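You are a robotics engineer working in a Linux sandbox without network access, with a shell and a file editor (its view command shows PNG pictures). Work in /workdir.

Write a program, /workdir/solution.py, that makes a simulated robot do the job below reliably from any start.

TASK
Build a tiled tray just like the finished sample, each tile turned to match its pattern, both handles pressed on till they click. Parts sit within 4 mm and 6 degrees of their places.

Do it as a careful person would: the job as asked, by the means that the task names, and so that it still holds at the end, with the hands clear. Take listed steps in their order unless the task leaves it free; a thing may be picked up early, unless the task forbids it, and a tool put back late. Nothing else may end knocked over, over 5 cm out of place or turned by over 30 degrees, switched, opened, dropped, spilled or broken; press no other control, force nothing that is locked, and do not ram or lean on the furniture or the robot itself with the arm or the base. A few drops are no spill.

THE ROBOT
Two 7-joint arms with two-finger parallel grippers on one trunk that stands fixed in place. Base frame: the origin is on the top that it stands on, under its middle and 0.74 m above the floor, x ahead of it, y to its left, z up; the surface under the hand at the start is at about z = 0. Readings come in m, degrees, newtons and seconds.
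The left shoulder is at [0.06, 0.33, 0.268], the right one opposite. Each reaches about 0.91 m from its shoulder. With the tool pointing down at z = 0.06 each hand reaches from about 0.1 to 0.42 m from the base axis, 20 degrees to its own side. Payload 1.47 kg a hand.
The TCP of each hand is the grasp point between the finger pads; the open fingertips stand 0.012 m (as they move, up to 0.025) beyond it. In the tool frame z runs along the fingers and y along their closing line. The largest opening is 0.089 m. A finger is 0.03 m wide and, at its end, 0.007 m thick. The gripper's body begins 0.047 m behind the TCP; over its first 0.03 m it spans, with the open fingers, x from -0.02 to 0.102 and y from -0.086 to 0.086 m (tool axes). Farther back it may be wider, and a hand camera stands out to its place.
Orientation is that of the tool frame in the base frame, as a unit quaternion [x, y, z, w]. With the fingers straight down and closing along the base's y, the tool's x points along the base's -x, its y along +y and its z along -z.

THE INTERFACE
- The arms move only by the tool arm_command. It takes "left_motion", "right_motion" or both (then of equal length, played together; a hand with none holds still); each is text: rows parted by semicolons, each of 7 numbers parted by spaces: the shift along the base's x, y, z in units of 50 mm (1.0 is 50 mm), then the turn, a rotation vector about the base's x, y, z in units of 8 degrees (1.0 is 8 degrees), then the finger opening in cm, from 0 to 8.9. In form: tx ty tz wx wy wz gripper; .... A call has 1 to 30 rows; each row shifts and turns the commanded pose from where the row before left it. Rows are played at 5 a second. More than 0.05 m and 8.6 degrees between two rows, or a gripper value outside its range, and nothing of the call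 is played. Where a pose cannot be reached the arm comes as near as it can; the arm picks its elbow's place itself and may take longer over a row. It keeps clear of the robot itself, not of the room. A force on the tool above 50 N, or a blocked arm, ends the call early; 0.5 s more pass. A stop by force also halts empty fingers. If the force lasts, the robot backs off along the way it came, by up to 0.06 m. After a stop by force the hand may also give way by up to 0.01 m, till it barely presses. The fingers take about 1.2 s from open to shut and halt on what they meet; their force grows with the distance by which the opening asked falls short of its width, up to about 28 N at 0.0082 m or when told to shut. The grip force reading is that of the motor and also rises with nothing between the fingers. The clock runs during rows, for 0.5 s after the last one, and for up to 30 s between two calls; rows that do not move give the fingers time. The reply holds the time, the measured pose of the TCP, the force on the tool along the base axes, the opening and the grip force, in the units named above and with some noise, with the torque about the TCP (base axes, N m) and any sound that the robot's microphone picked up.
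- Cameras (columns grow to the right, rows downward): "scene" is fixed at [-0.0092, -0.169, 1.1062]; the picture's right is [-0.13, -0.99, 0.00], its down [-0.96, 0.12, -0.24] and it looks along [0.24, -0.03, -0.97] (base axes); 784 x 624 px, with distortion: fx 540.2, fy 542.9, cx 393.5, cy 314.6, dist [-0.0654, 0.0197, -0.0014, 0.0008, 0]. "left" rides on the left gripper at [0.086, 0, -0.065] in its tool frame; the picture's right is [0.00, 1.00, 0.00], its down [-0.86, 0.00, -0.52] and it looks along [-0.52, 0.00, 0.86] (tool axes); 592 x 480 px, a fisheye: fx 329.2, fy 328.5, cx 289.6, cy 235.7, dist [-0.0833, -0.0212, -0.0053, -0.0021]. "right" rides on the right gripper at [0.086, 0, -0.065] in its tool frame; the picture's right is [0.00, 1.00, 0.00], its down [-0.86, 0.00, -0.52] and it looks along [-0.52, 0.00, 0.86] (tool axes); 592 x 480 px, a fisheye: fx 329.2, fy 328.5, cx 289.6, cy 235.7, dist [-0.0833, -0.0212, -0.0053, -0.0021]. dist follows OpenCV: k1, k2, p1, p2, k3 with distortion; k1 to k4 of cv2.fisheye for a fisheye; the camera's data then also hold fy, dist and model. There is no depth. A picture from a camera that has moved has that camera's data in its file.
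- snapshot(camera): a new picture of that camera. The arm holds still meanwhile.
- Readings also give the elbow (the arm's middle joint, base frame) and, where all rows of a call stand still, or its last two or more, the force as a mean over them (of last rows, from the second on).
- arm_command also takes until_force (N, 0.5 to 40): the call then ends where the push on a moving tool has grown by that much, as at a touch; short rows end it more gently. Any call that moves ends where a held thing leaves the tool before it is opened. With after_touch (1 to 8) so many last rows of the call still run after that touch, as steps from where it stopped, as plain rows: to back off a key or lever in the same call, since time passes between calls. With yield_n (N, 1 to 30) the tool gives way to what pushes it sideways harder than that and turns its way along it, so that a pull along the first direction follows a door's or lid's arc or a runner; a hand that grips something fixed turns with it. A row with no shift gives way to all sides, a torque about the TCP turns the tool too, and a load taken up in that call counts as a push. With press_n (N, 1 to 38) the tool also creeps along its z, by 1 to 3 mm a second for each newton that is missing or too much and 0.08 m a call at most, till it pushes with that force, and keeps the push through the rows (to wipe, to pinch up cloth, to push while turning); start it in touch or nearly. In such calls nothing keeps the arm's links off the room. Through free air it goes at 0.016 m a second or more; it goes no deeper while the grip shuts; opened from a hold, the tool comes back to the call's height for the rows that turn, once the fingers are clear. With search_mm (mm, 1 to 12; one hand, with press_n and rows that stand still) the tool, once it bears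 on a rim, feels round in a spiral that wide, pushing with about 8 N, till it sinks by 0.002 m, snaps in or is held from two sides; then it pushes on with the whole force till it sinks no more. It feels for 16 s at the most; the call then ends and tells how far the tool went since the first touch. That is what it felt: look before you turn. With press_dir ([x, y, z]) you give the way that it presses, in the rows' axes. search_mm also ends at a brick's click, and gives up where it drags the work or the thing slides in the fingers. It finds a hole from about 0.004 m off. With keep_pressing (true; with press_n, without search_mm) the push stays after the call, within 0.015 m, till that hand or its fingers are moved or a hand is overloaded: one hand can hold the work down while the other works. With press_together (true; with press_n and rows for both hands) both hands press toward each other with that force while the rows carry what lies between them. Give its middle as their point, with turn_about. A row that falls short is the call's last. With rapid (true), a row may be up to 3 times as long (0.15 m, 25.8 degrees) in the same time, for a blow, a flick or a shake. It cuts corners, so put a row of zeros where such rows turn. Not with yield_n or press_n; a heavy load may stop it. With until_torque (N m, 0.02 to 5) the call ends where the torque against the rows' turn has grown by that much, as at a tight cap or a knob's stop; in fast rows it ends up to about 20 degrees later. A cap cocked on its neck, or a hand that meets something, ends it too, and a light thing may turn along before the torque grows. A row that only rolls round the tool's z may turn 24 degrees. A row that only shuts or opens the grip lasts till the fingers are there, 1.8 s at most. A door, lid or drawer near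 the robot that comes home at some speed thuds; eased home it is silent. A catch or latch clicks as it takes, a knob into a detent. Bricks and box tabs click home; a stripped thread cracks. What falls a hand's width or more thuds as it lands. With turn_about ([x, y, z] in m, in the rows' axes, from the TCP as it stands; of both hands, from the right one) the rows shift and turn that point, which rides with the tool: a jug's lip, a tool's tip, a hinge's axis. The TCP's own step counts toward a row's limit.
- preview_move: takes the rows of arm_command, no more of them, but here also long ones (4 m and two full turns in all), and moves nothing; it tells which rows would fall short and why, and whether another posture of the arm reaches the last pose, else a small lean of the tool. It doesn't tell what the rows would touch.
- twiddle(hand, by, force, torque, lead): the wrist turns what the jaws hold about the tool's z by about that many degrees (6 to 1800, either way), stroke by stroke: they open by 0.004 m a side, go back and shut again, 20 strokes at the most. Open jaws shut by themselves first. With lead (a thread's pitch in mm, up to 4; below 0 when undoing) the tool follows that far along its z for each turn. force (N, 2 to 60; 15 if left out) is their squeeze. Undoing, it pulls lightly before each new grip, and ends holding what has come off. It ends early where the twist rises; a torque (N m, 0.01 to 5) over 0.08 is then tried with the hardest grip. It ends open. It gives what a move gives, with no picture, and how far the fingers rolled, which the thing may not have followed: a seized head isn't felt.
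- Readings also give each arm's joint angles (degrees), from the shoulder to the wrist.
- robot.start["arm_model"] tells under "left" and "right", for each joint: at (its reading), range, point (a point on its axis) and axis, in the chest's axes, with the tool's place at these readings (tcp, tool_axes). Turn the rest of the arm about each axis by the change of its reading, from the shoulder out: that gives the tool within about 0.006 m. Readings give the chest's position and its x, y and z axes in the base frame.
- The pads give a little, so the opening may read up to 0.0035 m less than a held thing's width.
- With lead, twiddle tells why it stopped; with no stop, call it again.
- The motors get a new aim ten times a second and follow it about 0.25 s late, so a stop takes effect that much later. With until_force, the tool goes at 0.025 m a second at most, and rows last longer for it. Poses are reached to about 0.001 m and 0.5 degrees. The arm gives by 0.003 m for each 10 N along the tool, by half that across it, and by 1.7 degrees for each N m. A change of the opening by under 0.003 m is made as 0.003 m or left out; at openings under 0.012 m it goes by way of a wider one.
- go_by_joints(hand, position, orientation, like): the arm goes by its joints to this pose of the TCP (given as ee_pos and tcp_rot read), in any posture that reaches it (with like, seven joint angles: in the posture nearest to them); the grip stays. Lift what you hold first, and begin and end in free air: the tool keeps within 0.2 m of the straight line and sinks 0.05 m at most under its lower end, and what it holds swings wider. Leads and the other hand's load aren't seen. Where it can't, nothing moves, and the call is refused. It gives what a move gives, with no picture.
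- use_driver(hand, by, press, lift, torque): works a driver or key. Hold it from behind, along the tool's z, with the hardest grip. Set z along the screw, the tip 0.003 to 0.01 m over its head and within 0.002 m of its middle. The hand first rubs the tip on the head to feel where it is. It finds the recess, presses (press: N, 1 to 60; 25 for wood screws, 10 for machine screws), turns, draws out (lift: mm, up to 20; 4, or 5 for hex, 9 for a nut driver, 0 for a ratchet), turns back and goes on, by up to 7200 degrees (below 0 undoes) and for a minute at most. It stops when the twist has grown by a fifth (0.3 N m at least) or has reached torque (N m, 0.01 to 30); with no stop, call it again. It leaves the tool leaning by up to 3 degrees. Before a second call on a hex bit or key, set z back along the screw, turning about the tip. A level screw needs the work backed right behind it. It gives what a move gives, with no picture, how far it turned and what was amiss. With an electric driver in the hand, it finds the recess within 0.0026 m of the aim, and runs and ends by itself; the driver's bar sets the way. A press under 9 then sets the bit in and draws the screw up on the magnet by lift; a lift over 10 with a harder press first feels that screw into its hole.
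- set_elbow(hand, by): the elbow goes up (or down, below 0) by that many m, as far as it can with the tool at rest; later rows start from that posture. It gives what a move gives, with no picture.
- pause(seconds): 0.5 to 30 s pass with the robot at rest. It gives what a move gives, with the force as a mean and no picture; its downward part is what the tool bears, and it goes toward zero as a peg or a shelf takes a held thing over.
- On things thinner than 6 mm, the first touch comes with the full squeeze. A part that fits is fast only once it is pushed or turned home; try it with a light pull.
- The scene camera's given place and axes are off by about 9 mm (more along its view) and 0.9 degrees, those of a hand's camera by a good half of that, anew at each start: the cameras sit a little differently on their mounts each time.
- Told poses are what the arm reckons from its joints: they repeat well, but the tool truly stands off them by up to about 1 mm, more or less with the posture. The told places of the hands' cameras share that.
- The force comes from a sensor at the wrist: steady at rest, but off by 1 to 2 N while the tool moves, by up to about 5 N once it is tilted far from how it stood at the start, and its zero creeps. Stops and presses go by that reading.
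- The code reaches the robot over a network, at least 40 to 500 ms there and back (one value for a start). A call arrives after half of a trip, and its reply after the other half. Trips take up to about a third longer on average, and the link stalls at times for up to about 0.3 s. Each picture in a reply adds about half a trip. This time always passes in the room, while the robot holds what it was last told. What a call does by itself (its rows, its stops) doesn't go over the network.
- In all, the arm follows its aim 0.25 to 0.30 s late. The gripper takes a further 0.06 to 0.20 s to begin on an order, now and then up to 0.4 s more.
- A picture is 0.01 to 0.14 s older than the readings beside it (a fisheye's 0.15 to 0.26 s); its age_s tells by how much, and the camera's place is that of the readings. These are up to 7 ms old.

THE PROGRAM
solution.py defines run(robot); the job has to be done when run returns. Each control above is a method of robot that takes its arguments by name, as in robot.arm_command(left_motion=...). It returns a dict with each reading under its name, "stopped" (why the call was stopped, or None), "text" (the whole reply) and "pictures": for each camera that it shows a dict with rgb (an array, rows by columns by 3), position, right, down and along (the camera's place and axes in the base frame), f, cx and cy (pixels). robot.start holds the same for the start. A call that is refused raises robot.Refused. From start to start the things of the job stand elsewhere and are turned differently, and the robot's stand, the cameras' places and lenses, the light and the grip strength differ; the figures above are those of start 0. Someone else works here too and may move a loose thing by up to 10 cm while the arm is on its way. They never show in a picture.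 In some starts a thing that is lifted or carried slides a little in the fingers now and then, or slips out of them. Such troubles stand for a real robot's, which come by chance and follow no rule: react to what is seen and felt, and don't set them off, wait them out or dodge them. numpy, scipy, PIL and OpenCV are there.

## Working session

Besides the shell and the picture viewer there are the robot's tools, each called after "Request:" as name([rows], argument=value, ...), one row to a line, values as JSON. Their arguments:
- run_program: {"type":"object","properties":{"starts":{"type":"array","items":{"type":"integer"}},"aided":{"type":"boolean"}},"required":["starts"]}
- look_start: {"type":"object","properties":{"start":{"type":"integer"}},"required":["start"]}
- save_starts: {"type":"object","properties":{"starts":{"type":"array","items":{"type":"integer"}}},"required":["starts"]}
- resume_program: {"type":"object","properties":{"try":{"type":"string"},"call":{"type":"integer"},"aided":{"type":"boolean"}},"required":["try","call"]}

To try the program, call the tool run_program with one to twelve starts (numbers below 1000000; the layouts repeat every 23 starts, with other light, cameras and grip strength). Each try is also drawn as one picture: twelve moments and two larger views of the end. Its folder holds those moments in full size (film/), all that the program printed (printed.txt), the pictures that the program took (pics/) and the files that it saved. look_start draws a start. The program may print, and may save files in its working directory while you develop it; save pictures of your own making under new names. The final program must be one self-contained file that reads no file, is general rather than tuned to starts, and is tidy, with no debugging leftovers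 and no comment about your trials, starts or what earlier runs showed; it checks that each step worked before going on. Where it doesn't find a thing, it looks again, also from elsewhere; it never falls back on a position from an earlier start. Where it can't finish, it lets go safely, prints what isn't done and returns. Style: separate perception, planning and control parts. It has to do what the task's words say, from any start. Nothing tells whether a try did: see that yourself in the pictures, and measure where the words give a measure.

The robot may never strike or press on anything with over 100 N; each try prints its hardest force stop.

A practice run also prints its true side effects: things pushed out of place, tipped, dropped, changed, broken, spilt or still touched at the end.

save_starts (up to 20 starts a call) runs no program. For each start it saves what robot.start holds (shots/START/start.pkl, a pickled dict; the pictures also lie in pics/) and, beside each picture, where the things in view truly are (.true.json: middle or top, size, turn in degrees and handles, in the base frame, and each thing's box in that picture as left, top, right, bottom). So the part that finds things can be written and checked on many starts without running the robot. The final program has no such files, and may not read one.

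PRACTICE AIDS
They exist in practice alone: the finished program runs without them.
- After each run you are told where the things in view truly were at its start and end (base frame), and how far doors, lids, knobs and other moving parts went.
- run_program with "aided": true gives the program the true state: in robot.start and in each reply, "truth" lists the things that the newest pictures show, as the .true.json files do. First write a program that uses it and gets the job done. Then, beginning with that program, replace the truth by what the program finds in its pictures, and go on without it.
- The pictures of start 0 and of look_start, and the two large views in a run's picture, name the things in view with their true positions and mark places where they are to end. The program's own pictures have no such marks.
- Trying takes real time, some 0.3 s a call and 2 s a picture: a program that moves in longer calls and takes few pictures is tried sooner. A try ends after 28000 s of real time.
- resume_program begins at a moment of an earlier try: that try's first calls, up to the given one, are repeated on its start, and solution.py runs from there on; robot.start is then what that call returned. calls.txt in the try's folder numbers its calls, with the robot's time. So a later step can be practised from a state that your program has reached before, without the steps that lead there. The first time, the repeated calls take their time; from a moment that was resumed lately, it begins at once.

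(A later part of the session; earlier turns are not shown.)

```bash
cd /workdir; cat src/c_shape.py src/d_arm.py
```

```text
# ======================================================================================
# Perception: wooden parts and handles, by their outlines
# ======================================================================================

def colour_level(colour, rgb):
    """Rises by about 1 from the bench into a part of that colour, and is above 0 only within one."""
    redness = np.log((rgb[..., 0] + 0.03) / (rgb[..., 1] + 0.03))
    if colour == "black":
        return np.minimum(np.log(0.36 / (rgb.max(-1) + 0.03)) / 0.6, (0.45 - redness) / 0.12)
    return np.minimum((redness - (0.3 if colour == "dark wood" else 0.12)) / 0.16, 2.2)


def outline_points(view, part, fellows, others):
    """Points on a part's outline that a view shows against something unlike it; its fellows move with it.

    Gives them with their outward normals, with whether the bare bench shows beside them, and with whether
    it would show on both sides if the part and its fellows were not there.
    """
    eye = apply(inverse(part.pose), view.eye)
    edges, normals = (np.concatenate(found) for found in zip(*(solid.outline(eye) for solid in part.kind.plain)))
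    spans = norm(unit(edges[:, 0] - eye) - unit(edges[:, 1] - eye)) * view.focal
    counts = np.ceil((spans - 2.5) / 6).astype(int)
    shares = np.array([(step + 0.5) / count for count in counts for step in range(count)])[:, None]
    edges, normals = np.repeat(edges, counts, 0), np.repeat(normals, counts, 0) @ part.pose[:3, :3].T
    points = apply(part.pose, edges[:, 0] + shares * (edges[:, 1] - edges[:, 0]))
    beside, within = (points + normals * pixels * norm(points - view.eye)[:, None] / view.focal for pixels in (2.5, -3))
    ground, under = (view.eye + (spots - view.eye) * (view.eye[2] + 3 * MM) / np.maximum(view.eye[2] - spots[:, 2:], 0.01)
                     for spots in (beside, within))
    rest = [other for other in fellows + others if other is not part]
    keep = view.sees(beside, rest) & view.sees(ground, [part] + [o for o in rest if o.kind.colour == part.kind.colour])
    on_bench = view.sees(ground[keep], rest)
    return points[keep], normals[keep], on_bench, on_bench & view.sees(under[keep], others)


class Profiles:
    """The pictures across the expected outlines of some parts, from inside to outside.

    Offsets count in pixels, or in strides of a given length where the pixels are finer.
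    """

    def __init__(self, views, parts, others, doubt, frame, reach, stride):
        self.offsets = np.arange(-2 * reach - 9, 2 * reach + 10) / 2
        outlines = [(view, part, *outline_points(view, part, parts, others)) for view in views for part in parts]
        rows = [self._sample(*outline, doubt, frame, stride) for outline in outlines if len(outline[2])]
        self.count = sum(len(row[0]) for row in rows)
        if rows:
            self.effects, self.steps, self.slopes, self.noise, self.weights = (np.concatenate(column) for column in zip(*rows))

    def _sample(self, view, part, points, normals, on_bench, telling, doubt, frame, stride):
        pixels = view.project(points)
        along = unit(view.project(points + 0.1 * MM * np.cross(normals, unit(points - view.eye))) - pixels)
        across = along[:, ::-1] * (1, -1)
        gain = dot(view.project(points + 0.1 * MM * normals) - pixels, across) / (0.1 * MM)
        strides = np.sign(gain) * np.maximum(abs(gain) * stride, 1)
        across, gain = across * strides[:, None], gain / strides
        lines = pixels[:, None] + self.offsets[:, None] * across[:, None]
        rgb = np.mean([view.colours_at(lines + aside * along[:, None]) for aside in (-1.2, 0, 1.2)], 0)
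        level = colour_level(part.kind.colour, rgb)
        if part.kind in RAILS:      # with a sheen on it, dark wood is as pale as light wood
            level[on_bench] = colour_level("light wood", rgb)[on_bench]
        inside, outside = np.roll(level, 4, 1), np.roll(level, -4, 1)
        steps = np.clip(inside - outside, 0, 1) * np.clip(1 + 2 * np.maximum(inside, np.roll(level, 9, 1)), 0, 1)
        steps[:, :9] = steps[:, -4:] = 0
        effects = dot(doubt.motions(frame, points), normals[:, None]) * gain[:, None]
        noise = np.where(normals[:, 2] < -0.05, 2.0, 0.5)   # an edge that faces downward borders on its own shadow
        return effects, steps, norm(np.gradient(rgb ** 2.2, axis=1)), noise, np.where(telling, 1, 0.15)

    def search(self, unknowns, scale):
        """The change of the unknowns, among random ones, that puts most of the outline on a step in colour."""
        tries = np.random.default_rng(0).normal(size=(2500, 6)) * scale * np.linspace(0, 1.6, 2500)[:, None] ** 0.5
        blur = 0.5 + 0.15 * scale * np.sqrt(np.mean(np.sum(self.effects ** 2, 1)))
        steps = cv2.GaussianBlur(self.steps * np.clip(self.slopes / 0.1, 0.1, 1), (0, 1), 2 * blur).ravel()
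        width = len(self.offsets)
        columns = np.clip(np.round(2 * tries @ self.effects.T) + width // 2, 0, width - 1).astype(int)
        support = steps[columns + np.arange(self.count) * width] @ self.leverage().sum(1)
        return tries[np.argmax(support * (1 - 0.01 * np.sum((tries + unknowns) ** 2, 1)))]

    def leverage(self):
        """Each point's share in fixing each of the unknowns that matter."""
        squares = self.effects ** 2
        squares = squares[:, squares.max(0) > 0.15 * np.median(np.sort(squares.max(0))[-3:])] * self.weights[:, None]
        return squares / squares.sum(0)

    def refine(self, unknowns):
        """The change of the unknowns that puts the outline on the sharpest edges nearby."""
        evidence = self.slopes * self.steps * np.exp(-(self.offsets / 3) ** 2)
        rows, peak = np.arange(self.count), np.clip(evidence.argmax(1), 1, len(self.offsets) - 2)
        before, top, after = (self.slopes[rows, peak + k] for k in (-1, 0, 1))
        found = self.offsets[peak] + np.clip((after - before) / (4 * np.maximum(2 * top - before - after, 1e-6)), -.4, .4)
        trust, change = self.weights * self.steps[rows, peak] * np.minimum(top / 0.06, 1) / self.noise ** 2 / 4, np.zeros(6)
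        for scale in (4, 2, 1, 1):
            weights = trust / (1 + ((found - self.effects @ change) / (scale * self.noise)) ** 2)
            weighted = self.effects.T * weights
            change = np.linalg.solve(weighted @ self.effects + np.eye(6), weighted @ found - unknowns)
        return change

    def match(self):
        """The share of the outline that lies on a step in colour, for the unknown that is worst supported."""
        hits = self.steps[:, abs(self.offsets) <= 1].max(1)
        return (hits @ self.leverage()).min()


def fit_outlines(views, parts, doubt, others=()):
    """Moves some parts as one till their outlines match the pictures. Gives the change and how well they match."""
    frame, coarse = doubt.frame_for(parts[0]), 0.7 * MM
    others = [other for other in others if other not in parts]

    def fit(searches):
        unknowns = np.zeros(6)
        for scale, stride in [(scale, coarse) for scale in searches] + [(0, coarse), (0, 0), (0, 0), (None, coarse)]:
            change = doubt.change(frame, unknowns)
            moved = [Part(part.kind, change @ part.pose) for part in parts]
            profiles = Profiles(views, moved, others, doubt, frame, int(50 * (scale or 0)) + 3, stride)
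            if profiles.count < 15:
                return np.eye(4), 0.0
            if scale is None:
                return change, profiles.match()
            unknowns += profiles.search(unknowns, scale) if scale else profiles.refine(unknowns)

    near = fit(())
    if near[1] > 0.88:
        return near
    far = fit((1, 0.7, 0.25))
    return far if far[1] > near[1] + 0.03 else near


def footprint_guesses(views, model, area, others, count):
    """Where a resting part's footprint stands out in its colour, within an area of the bench; the likeliest first."""
    step, half = 3 * MM, 52
    points = grid(*(np.arange(low - half * step, high + half * step, step) for low, high in area.T), model.pose[2, 3])
    shown, seen = 0, 0.2
    for view in views:
        ground = (view.eye + (points - view.eye) * view.eye[2] / (view.eye[2] - model.pose[2, 3]))[..., :2]
        sees = cv2.resize(np.float32(view.sees(points[1::3, 1::3], others)), points.shape[1::-1])
        sees *= ((ground > area[0]) & (ground < area[1])).all(-1)
        shown = shown + sees * np.clip(0.3 + colour_level(model.kind.colour, view.colours(points)), 0, 1)
        seen = seen + sees
    shown = np.float32(shown / seen)
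    models, scores = [Part(model.kind, turn(Z, yaw) @ model.pose) for yaw in np.arange(0, 360, 4) * DEG], []
    for turned in models:
        inside = np.zeros((2 * half + 1, 2 * half + 1), np.float32)
        for solid in turned.kind.plain:
            hull = cv2.convexHull(np.int32((apply(turned.pose, solid.corners)[:, 1::-1] / step + half) * 16))
            cv2.fillConvexPoly(inside, hull, 1, shift=4)
        inside = cv2.erode(inside, np.ones((2, 2)))
        around = cv2.dilate(inside, np.ones((9, 9))) - cv2.dilate(inside, np.ones((5, 5)))
        scores.append(cv2.matchTemplate(shown, inside / inside.sum() - around / around.sum(), cv2.TM_CCORR))
    scores, points = np.array(scores), points[half:-half, half:-half]
    best = scores.max(0)
    peaks = np.argwhere((best > 0.2) & (best == cv2.dilate(best, np.ones((7, 7)))))
    return [Part(model.kind, shift(*points[i, j, :2]) @ models[scores[:, i, j].argmax()].pose)
            for i, j in sorted(peaks, key=lambda peak: -best[tuple(peak)])[:count]]


# ======================================================================================
# Perception: any loose part
# ======================================================================================

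ANY_LIE = Doubt((3, 3, 3), (4, 2.5, 2))


def rolls_of(kind):
    """The turns about its length in which a part can rest, the usual ones first."""
    return np.array((0, 95, -95) if kind is HANDLE else (0, 90, -90, 180) if kind in RAILS else (0,)) * DEG


def good_match(kind):
    return {"glaze": GOOD_TILE_MATCH, "black": 0.6}.get(kind.colour, 0.7)


def fit_part(views, part, doubt, others):
    """Moves a part till it matches the pictures. Gives a new part and how well it matches."""
    others = [other for other in others if other is not part]
    if part.kind in TILES:
        return max((fit_tile(view, part, doubt, others) for view in views), key=lambda fit: fit[1])
    change, match = fit_outlines(views, [part], doubt, others)
    return Part(part.kind, change @ part.pose), match


def levels_under(part, others):
    """The heights of the level tops that a part may rest on."""
    tops = [(other, apply(other.pose, other.kind.plain[0].corners)[:, 2].max())
            for other in others if other.kind in (RACK, BOARD, *TILES)]
    return [0.0] + [top for other, top in tops if box_gaps(np.append(part.pose[:2, 3], top), *boxes_of([other])).min() < 0.015]


def fit_loose(views, part, others):
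    """Fits a part in any lie, but takes it to rest flat where that suits the pictures as well."""
    others = [other for other in others if other is not part]
    free, match = fit_part(views, part, ANY_LIE, others)
    level = flat_pose(*free.pose[:3, 3], yaw_of(free.pose))
    flat = min((Part(part.kind, level @ turn(X, roll)).resting(height)
                for roll in rolls_of(part.kind) for height in levels_under(free, others)),
               key=lambda model: np.ptp(model.corners() - free.corners(), axis=0).max() + gap_between(model.pose, free.pose)[0])
    if abs(flat.corners() - free.corners()).max() < (5 if part.kind in TILES else 10) * MM:
        flat, flat_match = fit_part(views, flat, flat_doubt(2, 1.5), others)
        if flat_match > match - 0.1:
            return flat, flat_match
    return free, match


def find_shapes(views, kind, wanted, area, others):
    """Up to so many rails, handles or bottoms. Unusual lies are tried only if some are still missing."""
    found, rolls = [], rolls_of(kind)
    for tried, height, surety in ((rolls[:2 if kind is HANDLE else 1], 0, 0.17), (rolls, 0, 0.05), (rolls, 8 * MM, 0.05), (rolls, 0.02, 0.05)):
        if len(found) == wanted:
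            break
        fits = [fit_loose(views, guess, others + found) if height else fit_part(views, guess, flat_doubt(4, 2.5), others + found)
                for roll in tried
                for guess in footprint_guesses(views, Part(kind, turn(X, roll)).resting(height), area, others + found, 3 * wanted + 1)]
        for part, match in sorted(fits, key=lambda fit: -fit[1]):
            if match > good_match(kind) + surety and len(found) < wanted and not any(meet(part, other) for other in others + found):
                found.append(part)
    return found


def meet(a, b):
    """Whether two parts would take up the same room."""
    return any(box_gaps(one.pose[None, :3, 3], *boxes_of([other])).min() < MM for one, other in ((a, b), (b, a)))


def all_tiles(views, others):
    """The twelve tiles or as many as the pictures show, wherever they lie."""
    fits, tiles = [], []
    for view in views:
        for guess in tile_guesses(view, np.append(view.eye[:2], TILE_ON_RACK), 0.3, TILES):
            if all(norm(guess.pose[:2, 3] - tile.pose[:2, 3]) > 0.02 for tile, match in fits if match > 0.9):
                rough, match = fit_tile(view, guess, Doubt((5, 5, 4), (3, 3, 10)), others)
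                fits += [fit_loose([view], rough, others)] if match > GOOD_TILE_MATCH else []
        tiles = apart([tile for tile, match in sorted(fits, key=lambda fit: -fit[1]) if match > GOOD_TILE_MATCH], 0.03)
        if len(tiles) >= 12:
            break
    return tiles


def rack_middle(tiles):
    """The y of the middle one of the rack's three slats, from the tiles on them."""
    ys = np.array([tile.pose[1, 3] for tile in tiles])
    slats = np.round((ys - np.median(ys)) / 0.085)
    return np.median(ys - 0.085 * slats)


# ======================================================================================
# Planning: the arms and the room they move in
# ======================================================================================

def hand_spheres(opening):
    """Gripper and camera in the tool frame, without the flat ends of the fingers."""
    tip, half = fingertip(opening), opening / 2
    parts = [beads(0.041, (0, 0, -0.15), (0, 0, -0.085)), beads(0.021, (0.045, 0, -0.105), (0.088, 0, -0.07))]
    for side in (1, -1):
        parts += [beads(0.02, (0, side * 0.04, -0.088), (0, side * (half + 0.023), tip - 0.063), step=0.02),
                  beads(0.016, (0, side * (half + 0.006), tip - 0.035))]
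    return np.vstack(parts)


def finger_spheres(opening):
    """The flat ends of the fingers in the tool frame."""
    return np.array([(x, side * (opening / 2 + 0.0035), fingertip(opening) - back, 0.0035)
                     for x in np.linspace(-0.012, 0.012, 5) for side in (1, -1) for back in (0.0035, 0.012)])


class Arm:
    """Kinematics of one arm. Links and axes are those of the right arm folded up; the left one mirrors it."""

    FOLDED = np.array([0, 0, 0, np.pi, 0, 0, 0])
    POINTS = np.array([(0, 0, .268), (0, 0, .268), (0, 0, .561), (.0525, 0, .561), (.13, 0, .2185),
                       (.13, 0, .2185), (.206, 0, .1215)])
    TOOL = pose((.206, 0, -.0285), X * np.pi)
    LINKS = (beads(.048, (0, 0, .05), (0, 0, .15)),
             beads(.048, (0, 0, .19), (0, 0, .268), (0, .04, .268)),
             beads(.047, (0, .085, .268), (0, .085, .375), (0, 0, .385), (0, 0, .44)),
             beads(.046, (0, 0, .48), (.0525, 0, .561), (.0525, -.04, .561)),
             beads(.045, (.0525, -.08, .561), (.13, -.08, .48), (.13, 0, .48), (.13, 0, .42)),
             np.vstack([beads(.042, (.13, 0, .385), (.13, -.01, .35)),
                        beads(.033, (.13, -.04, .335), (.13, -.07, .29), (.13, -.072, .2185))]),
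             beads(.043, (.13, -.035, .2185), (.13, .04, .2185), (.206, 0, .2185), (.206, 0, .16)))
    LIMIT_MARGIN = 7 * DEG

    def __init__(self, side, model):
        self.side = side
        mirror = 1 if side == "right" else -1
        self.base = np.array([*model["point"][0][:2], 0.0])
        self.axes = np.array([Z * mirror, Y, Z * mirror, Y, -Z * mirror, Y, -Z * mirror])
        self.points = self.POINTS + self.base
        self.tool = shift(*self.base) @ self.TOOL
        self.links = [moved_spheres(shift(*self.base), link * [1, mirror, 1, 1]) for link in self.LINKS]
        self.low, self.high = np.array(model["range"]).T * DEG + [[self.LIMIT_MARGIN], [-self.LIMIT_MARGIN]]
        self.high[3] += 3 * DEG                         # near the base the elbow has to fold nearly shut
        self.low[3], self.low[5] = 45 * DEG, 10 * DEG   # neither the elbow nor the wrist is ever straight

    def frames(self, postures):
        """How each link is moved from the folded arm: [..., 8, 4, 4]."""
        postures = np.asarray(postures) - self.FOLDED
        frames = [np.broadcast_to(np.eye(4), postures.shape[:-1] + (4, 4))]
        for joint, (axis, point) in enumerate(zip(self.axes, self.points)):
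            step = frames[0].copy()
            step[..., :3, :3] = rotations(axis, postures[..., joint])
            step[..., :3, 3] = point - step[..., :3, :3] @ point
            frames.append(frames[-1] @ step)
        return np.stack(frames, -3)

    def tool_poses(self, postures):
        return self.frames(postures)[..., 7, :, :] @ self.tool

    def spheres(self, postures, hand):
        """Centres [..., n, 3], radii and link numbers of the arm with the given spheres on its tool."""
        links = self.links + [moved_spheres(self.tool, hand)]
        frames = self.frames(postures)
        centres = [link[:, :3] @ np.swapaxes(frames[..., i, :3, :3], -1, -2) + frames[..., i, None, :3, 3]
                   for i, link in enumerate(links)]
        numbers = np.repeat(np.arange(8), [len(link) for link in links])
        return np.concatenate(centres, -2), np.vstack(links)[:, 3], numbers

    def postures(self, tool):
        """Postures within the joints' ranges that reach a pose, in closed form for a sweep of the last joint."""
        axes, shoulder, elbow, wrist = self.axes, self.points[0], self.points[3], self.points[4]
        roll = np.tile(np.linspace(self.low[6], self.high[6], 57), 4)
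        first, second = np.repeat([[0, 0, 1, 1], [0, 1, 0, 1]], 57, axis=1)
        moved = tool @ inverse(self.tool)
        wrist_turn = moved[:3, :3] @ rotations(axes[6], -roll)
        centre = apply(moved, self.points[6]) + rotate(wrist_turn, wrist - self.points[6])
        fore, upper = wrist - elbow, shoulder - elbow
        bend = angles_giving(axes[3], fore, upper, (fore @ fore + upper @ upper - norm(centre - shoulder) ** 2) / 2)[1]
        from_fore = elbow - wrist + rotate(rotations(axes[3], -bend), upper)
        from_wrist = unrotate(wrist_turn, shoulder - centre)
        twist = np.choose(first, angles_giving(axes[4], axes[5], from_fore, dot(axes[5], from_wrist)))
        nod = angle_about(axes[5], from_wrist, unrotate(rotations(axes[4], twist), from_fore))
        lower = rotations(axes[3], bend) @ rotations(axes[4], twist) @ rotations(axes[5], nod)
        upper_turn = wrist_turn @ np.swapaxes(lower, -1, -2)
        lean = np.choose(second, angles_giving(axes[1], axes[2], axes[0], rotate(upper_turn, axes[2]) @ axes[0]))
        swing = angle_about(axes[0], rotate(rotations(axes[1], lean), axes[2]), rotate(upper_turn, axes[2]))
        rest = np.swapaxes(rotations(axes[0], swing) @ rotations(axes[1], lean), -1, -2) @ upper_turn
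        swivel = angle_about(axes[2], X, rotate(rest, X))
        found = wrap(np.c_[swing, lean, swivel, bend, twist, nod, roll]) + self.FOLDED
        return found[self.within_range(found)]

    def within_range(self, postures, slack=0.0):
        return ((postures >= self.low - slack - 1e-9) & (postures <= self.high + slack + 1e-9)).all(-1)

    def follow(self, postures, goal, steps=4):
        """Where postures drift when rows take the tool straight to a goal: [steps, n, 7]; nan if they fail."""
        start, trail = self.tool_poses(postures[0]), []
        for share in np.arange(1, steps + 1) / steps:
            aim = blend(start, goal, share)
            for _ in range(2):
                frames = self.frames(postures)
                tools = frames[:, 7] @ self.tool
                axes = rotate(frames[:, :7, :3, :3], self.axes)
                points = rotate(frames[:, :7, :3, :3], self.points) + frames[:, :7, :3, 3]
                jacobian = np.concatenate([np.cross(axes, tools[:, None, :3, 3] - points), axes], -1)
                twist = np.cross(tools[:, :3, :3], aim[:3, :3], axis=-2).sum(-1) / 2
                error = np.c_[aim[:3, 3] - tools[:, :3, 3], twist]
                gram = np.swapaxes(jacobian, 1, 2) @ jacobian + 1e-5 * np.eye(6)
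                postures = postures + rotate(jacobian, np.linalg.solve(gram, error[..., None])[..., 0])
            reached = norm(self.tool_poses(postures)[:, :3, 3] - aim[:3, 3]) < MM
            trail.append(np.where(reached[:, None], postures, np.nan))
        return np.array(trail)

    def awkwardness(self, postures):
        """Small for an upright elbow, an untwisted forearm and joints far from their stops."""
        elbow = self.frames(postures)[..., 3, :, :] @ np.append(self.points[3], 1)
        room = np.minimum(postures - self.low, self.high - postures)
        return (0.5 * abs(postures[..., 2]) + 0.5 * abs(postures[..., 4]) + 0.15 * postures[..., 4] ** 2
                + 3 * (0.57 - elbow[..., 2]) + 2 * np.maximum(0.25 - room, 0).sum(-1))


MAST = np.vstack([beads(.05, (0, 0, .03), (0, 0, .05)), beads(.035, (.05, 0, .09), (-.08, 0, .09)),
                  beads(.022, (0, 0, .12), (-.2, 0, .8))])


def sphere_gaps(centres, radii, others, other_radii):
    """The least gap between two sets of spheres, for each leading index."""
    squares = (dot(centres, centres)[..., None] + dot(others, others)[..., None, :]
               - 2 * centres @ np.swapaxes(others, -1, -2))
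    return (np.sqrt(np.maximum(squares, 0)) - radii[:, None] - other_radii).min((-1, -2))


def self_gaps(centres, radii, links):
    pairs = ((links <= 1, links >= 4), (links == 2, links >= 5), ((links == 3) | (links == 4), links == 7))
    gaps = [sphere_gaps(centres[..., a, :], radii[a], centres[..., b, :], radii[b]) for a, b in pairs]
    forearm = sphere_gaps(centres[..., links == 5, :], radii[links == 5], centres[..., links == 7, :], radii[links == 7])
    return np.min(gaps + [forearm + 0.01], 0)


class Obstacles:
    """All that one arm has to keep clear of."""

    def __init__(self, arm, fixtures, parts, other_arm_spheres):
        self.arm, self.other = arm, other_arm_spheres
        self.fixtures = boxes_of(fixtures) if fixtures else None
        self.parts = boxes_of(parts) if parts else None

    def gaps(self, postures, hand):
        """For each posture, the room to spare toward tall things, and toward the bench and the parts on it."""
        centres, radii, links = self.arm.spheres(postures, hand)
        gap = self_gaps(centres, radii, links) - 0.015
        centres, radii = centres[..., links > 1, :], radii[links > 1]
        tall = [gap, sphere_gaps(centres, radii, MAST[:, :3], MAST[:, 3]) - 0.012,
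                sphere_gaps(centres, radii, *self.other) - 0.025]
        if self.fixtures:
            tall.append((box_gaps(centres, *self.fixtures).min(-1) - radii).min(-1) - 0.008)
        low = centres[..., 2] - radii
        near = low < 0.1
        if self.parts and near.any():
            low[near] = np.minimum(low[near], box_gaps(centres[near], *self.parts).min(-1)
                                   - np.broadcast_to(radii, low.shape)[near])
        return np.min(tall, 0), low.min(-1)

    def clear(self, postures, hand, above=0.0):
        tall, low = self.gaps(postures, hand)
        return (tall > 0) & (low > above)


class Reach:
    """A way to use an arm: the tool's poses from the first on, the posture for the first, and what it costs."""

    def __init__(self, poses, cost=0.0, **details):
        self.poses, self.cost, self.posture = poses, cost, None
        self.__dict__.update(details)


def travel(a, b):
    return norm((a - b) * (1, 1, .7, 1, .7, .5, .35))


def best_reach(obstacles, options, hand, start=None):
    """The cheapest option for which the arm has a posture that is clear all along; None if there is none."""
    arm = obstacles.arm
    postures = [arm.postures(option.poses[0]) for option in options]
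    owners = np.repeat(np.arange(len(options)), [len(found) for found in postures])
    if not len(owners):
        return None
    postures = np.vstack(postures)
    costs = arm.awkwardness(postures) + np.array([option.cost for option in options])[owners]
    if start is not None:
        costs += 0.5 * travel(postures, start)
    best, order = None, np.argsort(costs)
    for batch in np.array_split(order, len(order) // 40 + 1):
        if best and costs[batch[0]] > best.cost:
            break
        batch = batch[obstacles.clear(postures[batch], hand)]
        for owner in np.unique(owners[batch]):
            chosen = batch[owners[batch] == owner]
            trail = postures[chosen][None]
            for goal in options[owner].poses[1:]:
                alive = np.isfinite(trail[-1]).all(-1)
                chosen, trail = chosen[alive], trail[:, alive]
                if len(chosen):
                    trail = np.concatenate([trail, arm.follow(trail[-1], goal)])
            alive = arm.within_range(trail, 2 * DEG).all(0)
            if not alive.any():
                continue
            chosen, trail = chosen[alive], trail[:, alive]
            tall, low = (gap.min(0) for gap in obstacles.gaps(trail, hand))
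            total = np.where((tall > 0) & (low > 0), costs[chosen] + 50 * np.maximum(0.025 - tall, 0), np.inf)
            if total.min() < (best.cost if best else np.inf):
                best = Reach(**{k: v for k, v in vars(options[owner]).items() if k != "cost"}, cost=total.min())
                best.posture = postures[chosen[total.argmin()]]
    return best


# Lean of the shoulder and bend of the elbow, in degrees, for stops on a way that is not straight.
STOPOVERS = np.array([(-25, 110), (-5, 110), (15, 110), (-25, 140), (-5, 140), (-16, 155), (-25, 163)])


def plan_route(obstacles, start, goal, hand, refused, carrying):
    """Postures to pass on the way to a goal, each leg straight in the joints; None if no way is clear.

    Legs like those that the robot has refused are left out. A load is kept low, so that it has not far to fall.
    """
    arm = obstacles.arm
    ends = np.array([start, goal])
    tall_floor, low_floor = (min(want, gap.min() - 0.003) for want, gap in zip((0.005, 0.012), obstacles.gaps(ends, hand)))

    @functools.lru_cache(None)
    def leg_clear(i, j):
        if any(travel(nodes[i], a) + travel(nodes[j], b) < 0.45 for a, b in refused):
            return False
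        postures = np.linspace(nodes[i], nodes[j], int(travel(nodes[i], nodes[j]) / 0.06) + 4)
        tall, low = obstacles.gaps(postures, hand)
        path = arm.tool_poses(postures)[:, :3, 3]
        bulge = norm(path - np.linspace(path[0], path[-1], len(path))).max()
        return (tall.min() > tall_floor and low.min() > low_floor and bulge < 0.18
                and path[:, 2].min() > min(path[0, 2], path[-1, 2]) - 0.035)

    nodes = [start, goal]
    if leg_clear(0, 1):
        return [goal]
    stops = [arm.follow(end[None], shift(z=rise) @ arm.tool_poses(end))[-1, 0] for end in ends for rise in (0.04, 0.12, 0.22)]
    for share, (lean, bend) in itertools.product((0, .25, .5, .75, 1), STOPOVERS * DEG):
        swing, _, swivel, _, _, _, roll = (1 - share) * start + share * goal
        stops.append(np.array([swing + swivel, lean, 0, bend, 0, np.pi - lean - bend, roll]))
        stops.append(np.array([swing, lean, swivel, bend, 0, np.pi - lean - bend, roll]))
    stops = np.array(stops)
    stops = stops[arm.within_range(stops, 2 * DEG)]
    nodes += list(stops[obstacles.clear(stops, hand, 0.012)])
    heights = arm.tool_poses(np.array(nodes))[:, 2, 3]
    lengths = travel(np.array(nodes)[:, None], np.array(nodes)[None]) + 0.3 + 15 * carrying * np.maximum(heights - 0.09, 0)
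    for _ in range(400):
        total, before = dijkstra(lengths, indices=0, return_predecessors=True)
        if total[1] > 100:
            return None
        path = [1]
        while path[0] != 0:
            path.insert(0, before[path[0]])
        blocked = next(((i, j) for i, j in zip(path, path[1:]) if not leg_clear(i, j)), None)
        if blocked is None:
            return [nodes[i] for i in path[1:]]
        lengths[blocked] = 1000
    return None


def viewing_options(target, distance, unlike=None):
    """Tool poses from which the camera has a point in its clear field; costlier if turned like a given yaw."""
    options = []
    in_tool = apply(NOMINAL_MOUNT, np.array([0, -np.sin(12 * DEG), np.cos(12 * DEG)]) * distance)
    for yaw, pitch in itertools.product(np.arange(0, 360, 30) * DEG, (0, 15 * DEG, -15 * DEG)):
        tool = tool_pose((0, 0, 0), yaw, pitch)
        tool[:3, 3] = target - apply(tool, in_tool)
        cost = 0.0 if pitch >= 0 else 0.8
        if unlike is not None:
            cost += sum(3 * max(1 - abs(wrap(yaw - other)) / (75 * DEG), 0) for other in unlike)
        options.append(Reach([tool], cost, yaw=yaw))
    return options
```

```bash
cd /workdir; cat src/e_plan.py src/f_hand.py
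```

```text
# ======================================================================================
# Planning: the tray, the grips and free places
# ======================================================================================

LIFT = 0.055            # parts are carried this far above their places
TILE_PITCH = 0.0505     # along the finished tray
SPACED_PITCH = 0.064    # leaves room for the fingers between the tiles of a row
ROW_PITCH = 0.0512


def raised(placement, height):
    return shift(z=height) @ placement


class Slot:
    """A place for one part, in the frame of the tray's bottom. The part is first set down at its start."""

    def __init__(self, kind, place, start=None):
        self.kind, self.place, self.part = kind, place, None
        self.start = place if start is None else start

    def holds(self, placement):
        """Whether a part with that pose sits here, or on the way here from the start."""
        nearest = self.place.copy()
        nearest[0, 3] = np.clip(placement[0, 3], *sorted((self.start[0, 3], self.place[0, 3])))
        off = min(norm(apply(nearest @ half_turn, self.kind.corners) - apply(placement, self.kind.corners)).max()
                  for half_turn in symmetries(self.kind))
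        return off < (9 if self.kind is HANDLE else 5.5) * MM


def symmetries(kind):
    return [np.eye(4)] if kind in TILES else [np.eye(4), turn(Z, np.pi)]


def tile_slot(column, row):
    """The sample's pattern: blue borders face outward, and the two halves of the flower face each other."""
    if row and abs(column) > 1:
        kind, yaw = CORNER, np.arctan2(row, np.sign(column)) - np.pi / 4
    elif row or abs(column) > 1:
        kind, yaw = BORDER, np.arctan2(row, 0 if row else column)
    else:
        kind, yaw = FLOWER, np.arctan2(0, -column)
    return Slot(kind, *(flat_pose(column * pitch, row * ROW_PITCH, 9 * MM, yaw) for pitch in (TILE_PITCH, SPACED_PITCH)))


class Tray:
    """The tray's bottom and the slots on it."""

    def __init__(self, bottom):
        self.bottom = bottom
        self.long_rails = [Slot(LONG_RAIL, shift(0, side * 84.5 * MM, 10 * MM)) for side in (1, -1)]
        self.short_rails, self.handles = ([Slot(kind, flat_pose(side * 109.5 * MM, 0, height, np.pi / 2)) for side in (1, -1)]
                                          for kind, height in ((SHORT_RAIL, 10 * MM), (HANDLE, 60 * MM)))
        self.rows = [[tile_slot(column, row) for column in (-1.5, -0.5, 0.5, 1.5)] for row in (1, -1, 0)]
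        self.tiles = [slot for row in self.rows for slot in row]
        self.slots = self.long_rails + self.tiles + self.short_rails + self.handles

    def parts(self):
        return [self.bottom] + [slot.part for slot in self.slots if slot.part]

    def woodwork(self):
        return [part for part in self.parts() if "wood" in part.kind.colour]

    def move(self, change):
        for part in self.parts():
            part.pose = change @ part.pose

    def local(self, part):
        return inverse(self.bottom.pose) @ part.pose

    def row_end(self, row, outward):
        """How far a row's tiles reach toward one end of the tray."""
        return max((outward * apply(self.local(slot.part), slot.kind.corners)[:, 0]).max() for slot in row)


class Grip:
    """A way to hold a part: the tool's pose in the part's frame, and the width between the fingers."""

    def __init__(self, roll, yaw, pitch, along, tip_height, width, cost):
        self.pose = turn(X, roll) @ turn(Z, yaw) @ tool_pose((along, 0, tip_height), 0, pitch) @ shift(z=-fingertip(width))
        self.width, self.cost, self.roll, self.along = width, cost, roll, along


SLANTS = (0, 14 * DEG, 24 * DEG)    # a slanting hand reaches nearer to its base and farther from it


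@functools.lru_cache(None)
def grips_of(kind, slant):
    """Families of grips; in each, the same grip from deep to shallow.

    Rails and handles are best held with one end right under the camera, where it can be measured.
    """
    pitches = {slant, -slant}
    if kind in TILES:
        return [[Grip(0, yaw, pitch, 0, -depth * MM, kind.width, (7.5 - depth) / 2) for depth in (7.5, 6, 4.5, 3)]
                for yaw in np.arange(4) * np.pi / 2 for pitch in pitches]
    best, families = 0.092 - kind.length / 2, []
    rolls = np.array([0, 90, -90, 180] + [95, -95, 30, -30, 60, -60] * (kind is HANDLE)) * DEG
    for roll, yaw, pitch, aside in itertools.product(rolls, (0, np.pi), pitches, (0, -0.016, -0.032, -0.06, 0.016, 0.032, 0.06)):
        cost, upright = 40 * abs(aside), abs(np.sin(roll)) < 0.1
        if kind is not HANDLE:
            width, height = (kind.width, kind.height) if upright else (kind.height, kind.width)
            families.append([Grip(roll, yaw, pitch, best + aside, height / 2 - depth * MM, width, cost + (14 - depth) / 20)
                             for depth in (14, 8.5)])
        elif upright or abs(aside) < 0.04:
            families.append([Grip(roll, yaw, pitch, np.clip(best + aside, -0.05, 0.05), -depth * MM, 11 * MM, cost + (9 - depth) / 3)
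                             for depth in (9, 6, 4.3, 3)])
    return families


def squared(held):
    """A part in the tool frame as the shut fingers leave it: midway between them and square to them."""
    side = held.pose[:3, abs(held.pose[1, :3]).argmax()]
    placement = pose(rotvec=unit(np.cross(side * np.sign(side[1]), Y)) * np.arccos(min(abs(side[1]), 1))) @ held.pose
    placement[:3, 3] = held.pose[:3, 3] * (1, 0, 1)
    return Part(held.kind, placement)


def part_spheres(part):
    """Small spheres along a part's edges, for checking the way on which it is carried."""
    points = [apply(part.pose @ solid.frame, np.array(list(itertools.product(
        *(np.linspace(-half, half, int(half / 0.025) + 2) if half > 0.0075 else [0] for half in solid.half)))))
        for solid in part.kind.solids]
    return np.c_[np.vstack(points), np.full(sum(map(len, points)), 0.005)]


def suits_mounting(kind, grip):
    return kind in TILES or (grip.roll == 0 and kind.length / 2 + grip.along < 0.1)


def tool_tilt(tool):
    return np.pi - tilt_of(tool)


def finger_room(tool, openings, boxes):
    """How far the fingers' ends stay from some boxes and from the bench."""
    spheres = moved_spheres(tool, np.vstack([finger_spheres(opening) for opening in openings]))
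    return (np.minimum(box_gaps(spheres[:, :3], *boxes).min(-1), spheres[:, 2]) - spheres[:, 3]).min()


def pick_options(part, slant, grip_costs, others):
    """Ways to come down on a part with room for the fingers; grip_costs gives None for grips of no use."""
    boxes, options = boxes_of([other for other in others if other is not part]), []
    for family in grips_of(part.kind, slant):
        tilt = tool_tilt(part.pose @ family[0].pose)
        if tilt > 28 * DEG:
            continue
        for grip, (slack, squeeze) in itertools.product(family, ((0.012, 0), (0.007, 0.8))):
            tool = part.pose @ grip.pose
            if finger_room(tool, (grip.width, grip.width + slack), boxes) > 0 and grip_costs(grip) is not None:
                cramped = finger_room(raised(tool, 2 * MM), (grip.width + slack + 0.006,), boxes) < 0
                options.append(Reach([raised(tool, LIFT), tool], grip.cost + grip_costs(grip) + squeeze + cramped + 4 * tilt,
                                     part=part, grip=grip, opening=grip.width + slack))
                break
    return options


def over_the_tray(tray, tool):
    """A tool pose shifted till its camera looks out over the tray's edges: from outside, shadows blur them."""
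    camera = inverse(tray.bottom.pose) @ tool @ NOMINAL_MOUNT
    ahead = abs(np.cross(camera[:3, 0], Z))[:2]
    inside = np.array([BOARD.length, BOARD.width]) / 2 - 0.04 + 0.028 * ahead
    step = np.clip(camera[:2, 3], -inside, inside) - camera[:2, 3]
    return shift(*tray.bottom.pose[:3, :2] @ step) @ tool


def mount_options(tray, slot, held, width, others):
    """Ways to lower a held part, given with its pose in the tool frame, into a slot with room for the fingers.

    They begin with lookouts: a rail or a handle shows best beside the tray, and the tray from above it.
    """
    beside = shift(*0.035 * tray.bottom.pose[:3, :3] @ unit(slot.place[:3, 3] * (1, 1, 0)))
    options = []
    for half_turn in symmetries(slot.kind):
        place = slot.start @ half_turn
        tool = tray.bottom.pose @ place @ inverse(held.pose)
        across = slot.kind in TILES and abs(tool[:3, 1] @ tray.bottom.pose[:3, 0]) < 0.9
        if not across and finger_room(tool, (width, width + 0.006), boxes_of(others)) > -0.3 * MM:
            above = raised(tool, LIFT)
            way = [over_the_tray(tray, above), above, tool]
            options.append(Reach(way, 0.0 if slot.kind in TILES else 1.5, place=place))
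            if slot.kind not in TILES:
                options.append(Reach([beside @ above, *way], place=place))
    return options


class Pins:
    """Tool poses for a held rail or handle over its two pins, given the pose in which it is to sit on them.

    Places of its holes count from the tops of their pins, x pointing from the far pin to the one under the camera.
    """

    def __init__(self, seat, held):
        self.span, mouth, self.length = {LONG_RAIL: (0.219, -0.01, PIN_TOP), SHORT_RAIL: (0.169, 0.0, PIN_TOP - 0.01),
                                         HANDLE: (0.169, -0.04, PIN_TOP - 0.02)}[held.kind]
        hole = turn(Z, np.pi * (held.pose[0, 0] < 0)) @ shift(self.span / 2, 0, mouth)
        self.top, self.in_hole = seat @ hole @ shift(z=self.length), inverse(held.pose @ hole)

    def tool(self, near, far):
        return self.top @ pose(near, np.cross(X, near - far) / self.span) @ self.in_hole

    def correct(self, near, far):
        """Takes it that the holes were level with the pins' tops when they seemed to be at these heights."""
        self.in_hole = pose(near * Z, Y * (far - near) / self.span) @ self.in_hole

    def heights(self, tool):
        """Of the near and the far hole."""
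        return apply(inverse(self.top) @ tool @ inverse(self.in_hole), [(0, 0, 0), (-self.span, 0, 0)])[:, 2]


def spiral(count):
    """Level offsets that spread evenly outward from zero, each about 1.8 from its neighbours."""
    steps = np.arange(count)
    return np.sqrt(steps)[:, None] * np.c_[np.cos(2.4 * steps), np.sin(2.4 * steps), 0 * steps]


PASSING_SLACK = 0.02


def hands_apart(a, b, width):
    """Whether two hands can be on one part at once, with these poses in its frame."""
    hand = np.vstack([hand_spheres(width + PASSING_SLACK), finger_spheres(width + PASSING_SLACK)])
    return sphere_gaps(apply(a, hand[:, :3]), hand[:, 3], apply(b, hand[:, :3]), hand[:, 3]) > 0.008


def passing_options(held, grips, leftward, rack):
    """Ways to hold a part out in the air so that the other hand can take it with one of some grips; the best first."""
    giving, options = inverse(held.pose), []
    for grip, end in itertools.product(grips, (1, -1)):
        across = unit((giving - grip.pose)[:3, 2] * (0, 1, 1)) * (1 if leftward else -1)
        level = np.eye(4)
        level[:3, :3] = end * X, across, np.cross(end * X, across)
        flatness = (level @ (giving + grip.pose))[2, 2] / 2
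        if flatness > 0.1 or not hands_apart(giving, grip.pose, grip.width):
            continue
        for y, z in itertools.product((-0.1, -0.05, 0, 0.05), (0.1, 0.13, 0.17, 0.22)):
            meeting = shift(0.36, y, z) @ level
            given, taken = meeting @ giving, meeting @ grip.pose
            cost = grip.cost + flatness + 10 * z + 3 * abs(y) + 10 * max(y - rack.pose[1, 3], 0)
            options.append(Reach([given, given @ shift(z=-0.08)], cost, grip=grip, taking=[taken @ shift(z=-0.08), taken]))
    return sorted(options, key=lambda option: option.cost)


def set_down_options(held, width, base, area, others, bottom):
    """Ways to leave a held part on a free bit of the bench round an arm's base, with the hand nearly upright."""
    tool = min((Part(held.kind, turn(X, roll)).resting().pose @ inverse(held.pose) for roll in rolls_of(held.kind)), key=tool_tilt)
    hand = moved_spheres(tool, np.vstack([hand_spheres(width + 0.008), finger_spheres(width), finger_spheres(width + 0.008)]))
    tool = raised(tool, max(0.8 * MM - (hand[:, 2] - hand[:, 3]).min(), 0))
    spine = np.linspace(-1, 1, 9)[:, None] * X * held.kind.length / 2
    boxes, options = boxes_of(others), []
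    for radius, heading, yaw in itertools.product((0.3, 0.37, 0.44, 0.52, 0.6), np.arange(-110, 111, 10) * DEG, np.arange(8) * np.pi / 4):
        spot = flat_pose(*(base + radius * rotations(Z, heading) @ X), heading + yaw)
        points = apply(spot, spine)
        room = min(box_gaps(points, *boxes).min(), (points[:, :2] - area[0]).min(), (area[1] - points[:, :2]).min())
        if room > held.kind.width / 2 + 0.035:
            down = spot @ tool
            options.append(Reach([raised(down, LIFT), down],
                                 3 * abs(radius - 0.38) + 20 * max(0.09 - room, 0)
                                 + 20 * max(0.12 - box_gaps(points, *boxes_of([bottom])).min(), 0), spot=spot))
    return options


WORKING_POINTS = grid((-0.135, -0.07, 0, 0.07, 0.135), (-0.085, -0.04, 0.04, 0.085)).reshape(-1, 3)
TRAY_COVER = grid(np.linspace(-0.1175, 0.1175, 13), np.linspace(-0.0925, 0.0925, 11)).reshape(-1, 3)


def cramping(points, fixtures):
    """By how much the hand lacks room when it works at some points, for each leading index."""
    points = points * (1, 1, 0)
    lacks = [0.06 - box_gaps(points + 0.09 * Z, *boxes_of(fixtures)).min(-1), 0.18 - norm(points)]
    lacks += [0.225 - norm(points - (0.06, y, 0)) for y in (0.33, -0.33)]
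    return np.maximum(np.max(lacks, axis=(0, -1)), 0)


def in_the_way(placements, part, margin):
    """Whether a part is within a margin of the tray's bottom at any of some poses."""
    points = np.vstack([apply(placement, TRAY_COVER) for placement in placements])
    heights = part.corners()[:, 2]
    return min(box_gaps(points * (1, 1, 0) + height * Z, *boxes_of([part])).min()
               for height in np.linspace(heights.min(), heights.max(), 4)) < margin


def roomier_place(bottom, fixtures, rack, loose):
    """A pose nearby to slide the tray's bottom to and the loose parts in its way; None if it would not be worth it."""
    steps = np.array(list(itertools.product(np.arange(-9, 10) * 0.01, np.arange(-8, 9) * 0.015, np.arange(-8, 9) * 9 * DEG)))
    goals = np.array([shift(x, y) @ bottom.pose @ turn(Z, yaw) for x, y, yaw in steps])
    lacks = cramping(rotate(goals[:, None, :3, :3], WORKING_POINTS) + goals[:, None, :3, 3], fixtures)
    costs = 12 * lacks + norm(steps[:, :2]) + 0.12 * abs(steps[:, 2])
    best, least = None, costs[len(costs) // 2] - 0.06
    for index in np.argsort(costs):
        if costs[index] >= least:
            break
        way = [blend(bottom.pose, goals[index], share) for share in (0.25, 0.5, 0.75, 1)]
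        if not in_the_way(way, rack, 0.006) and not in_the_way(way[-1:], rack, 0.025):
            blockers = [part for part in loose if in_the_way(way, part, 0.008)]
            if costs[index] + 0.04 * len(blockers) < least:
                best, least = (goals[index], blockers), costs[index] + 0.04 * len(blockers)
    return best


# ======================================================================================
# Control: one hand
# ======================================================================================

WIDE_OPEN = 0.089


class Trouble(Exception):
    """A step did not work out."""


class Hand:
    """An arm with its gripper and camera."""

    def __init__(self, robot, side, readings):
        self.robot, self.side, self.readings = robot, side, readings
        self.arm = Arm(side, robot.start["arm_model"][side])
        self.camera = Camera()
        self.aim, self.opening = self.tool, WIDE_OPEN   # what the robot was last told
        self.held, self.held_width = None, 0.0          # a Part, with its pose in the tool frame
        self.sounds = []

    def reading(self, name):
        return np.array(self.readings[f"{self.side}_{name}"], float)

    @property
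    def tool(self):
        return pose(self.reading("ee_pos"), Rotation.from_quat(self.reading("tcp_rot")).as_rotvec())

    @property
    def posture(self):
        return self.reading("joint angles") * DEG

    @property
    def width(self):
        return float(self.reading("gripper_width"))

    def grips(self, width):
        return -5 * MM < self.width - width < 2 * MM

    def spheres(self):
        held = [part_spheres(self.held)] if self.held else []
        return np.vstack([hand_spheres(self.width), finger_spheres(self.width)] + held)

    def _take_in(self, reply, aims):
        """Notes a reply, and how far along its aims the tool got. Gives the reason if it was stopped."""
        self.readings.update(reply)
        self.sounds += [str(reply["heard"])] if reply.get("heard") else []
        self.aim = aims[-1]
        if "is now the measured one" in reply["text"]:
            self.aim = self.tool
        elif reply["stopped"]:
            passed = [blend(a, b, share) for a, b in zip(aims, aims[1:]) for share in np.linspace(0, 1, 21)]
            self.aim = min(passed, key=lambda aim: norm(aim[:3, 3] - self.reading("ee_pos")))
        if self.held and not self.grips(self.held_width):
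            lost, self.held = self.held, None
            raise Trouble(f"a {lost.kind.name} is not in the {self.side} hand")
        return reply["stopped"]

    def view_of(self, picture):
        return View(picture, self.camera, self.reading("ee_pos"), self.width)

    def look(self):
        return self.view_of(self.robot.snapshot(camera=self.side)["pictures"][self.side])

    def go(self, posture):
        """Goes straight in the joints to a posture. Tells whether the robot took the order."""
        goal = self.arm.tool_poses(posture)
        try:
            reply = self.robot.go_by_joints(hand=self.side, position=goal[:3, 3].tolist(), like=(posture / DEG).tolist(),
                                            orientation=Rotation.from_matrix(goal[:3, :3]).as_quat().tolist())
        except self.robot.Refused:
            return False
        if self._take_in(reply, [self.aim, goal]) or gap_between(self.tool, goal)[0] > 0.01:
            self.aim = self.tool
            raise Trouble(f"the {self.side} arm was stopped on its way: {reply['stopped']}")
        return True

    def play(self, goals, step, **options):
        """Takes the tool straight from pose to pose in rows of a step's length. Gives the reason if it was stopped."""
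        aims = [self.aim]
        for start, goal in zip([self.aim, *goals], goals):
            distance, angle = gap_between(start, goal)
            count = int(max(distance / step, angle / (350 * DEG * step))) + 1
            aims += [blend(start, goal, (row + 1) / count) for row in range(count)]
        for first in range(0, len(aims) - 1, 30):
            some = aims[first:first + 31]
            rows = [np.r_[(b - a)[:3, 3] / 0.05, rotvec_of(b @ inverse(a)) / (8 * DEG), self.opening * 100]
                    for a, b in zip(some, some[1:])]
            motion = ";".join(" ".join(f"{value:.5f}" for value in row) for row in rows)
            stopped = self._take_in(self.robot.arm_command(**{f"{self.side}_motion": motion}, **options), some)
            if stopped:
                return stopped
        return None

    def move(self, *goals, step=0.02):
        """Moves through free air."""
        if abs(goals[-1] - self.aim).max() < 1e-5:
            return
        if self.play(goals, step) or gap_between(self.tool, goals[-1])[0] > 3 * MM:
            raise Trouble(f"the {self.side} hand does not get to where it should")

    def rise(self, height):
        self.play([raised(self.aim, min(height, 0.012)), raised(self.aim, height)], 0.02)

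    def feel(self, goal, step, force):
        """Moves till the goal or till a touch. Gives the distance that is left."""
        way = unit((goal - self.aim)[:3, 3])
        self.play([goal], step, until_force=force)
        return (goal - self.tool)[:3, 3] @ way

    def open_to(self, opening):
        if abs(opening - self.opening) > MM:
            self.opening = opening
            self.play([self.aim], 0.02)

    def grasp(self, part, width):
        """Shuts on a part that lies between the fingers, which centres it and turns it square to them."""
        self.held, self.held_width = squared(Part(part.kind, inverse(self.tool) @ part.pose)), width
        self.open_to(max(width - 0.01, 0))

    def release(self, slack):
        """Opens a little. Gives the part as it was last held."""
        part, self.held = Part(self.held.kind, self.tool @ self.held.pose), None
        self.open_to(self.held_width + slack)
        return part
```

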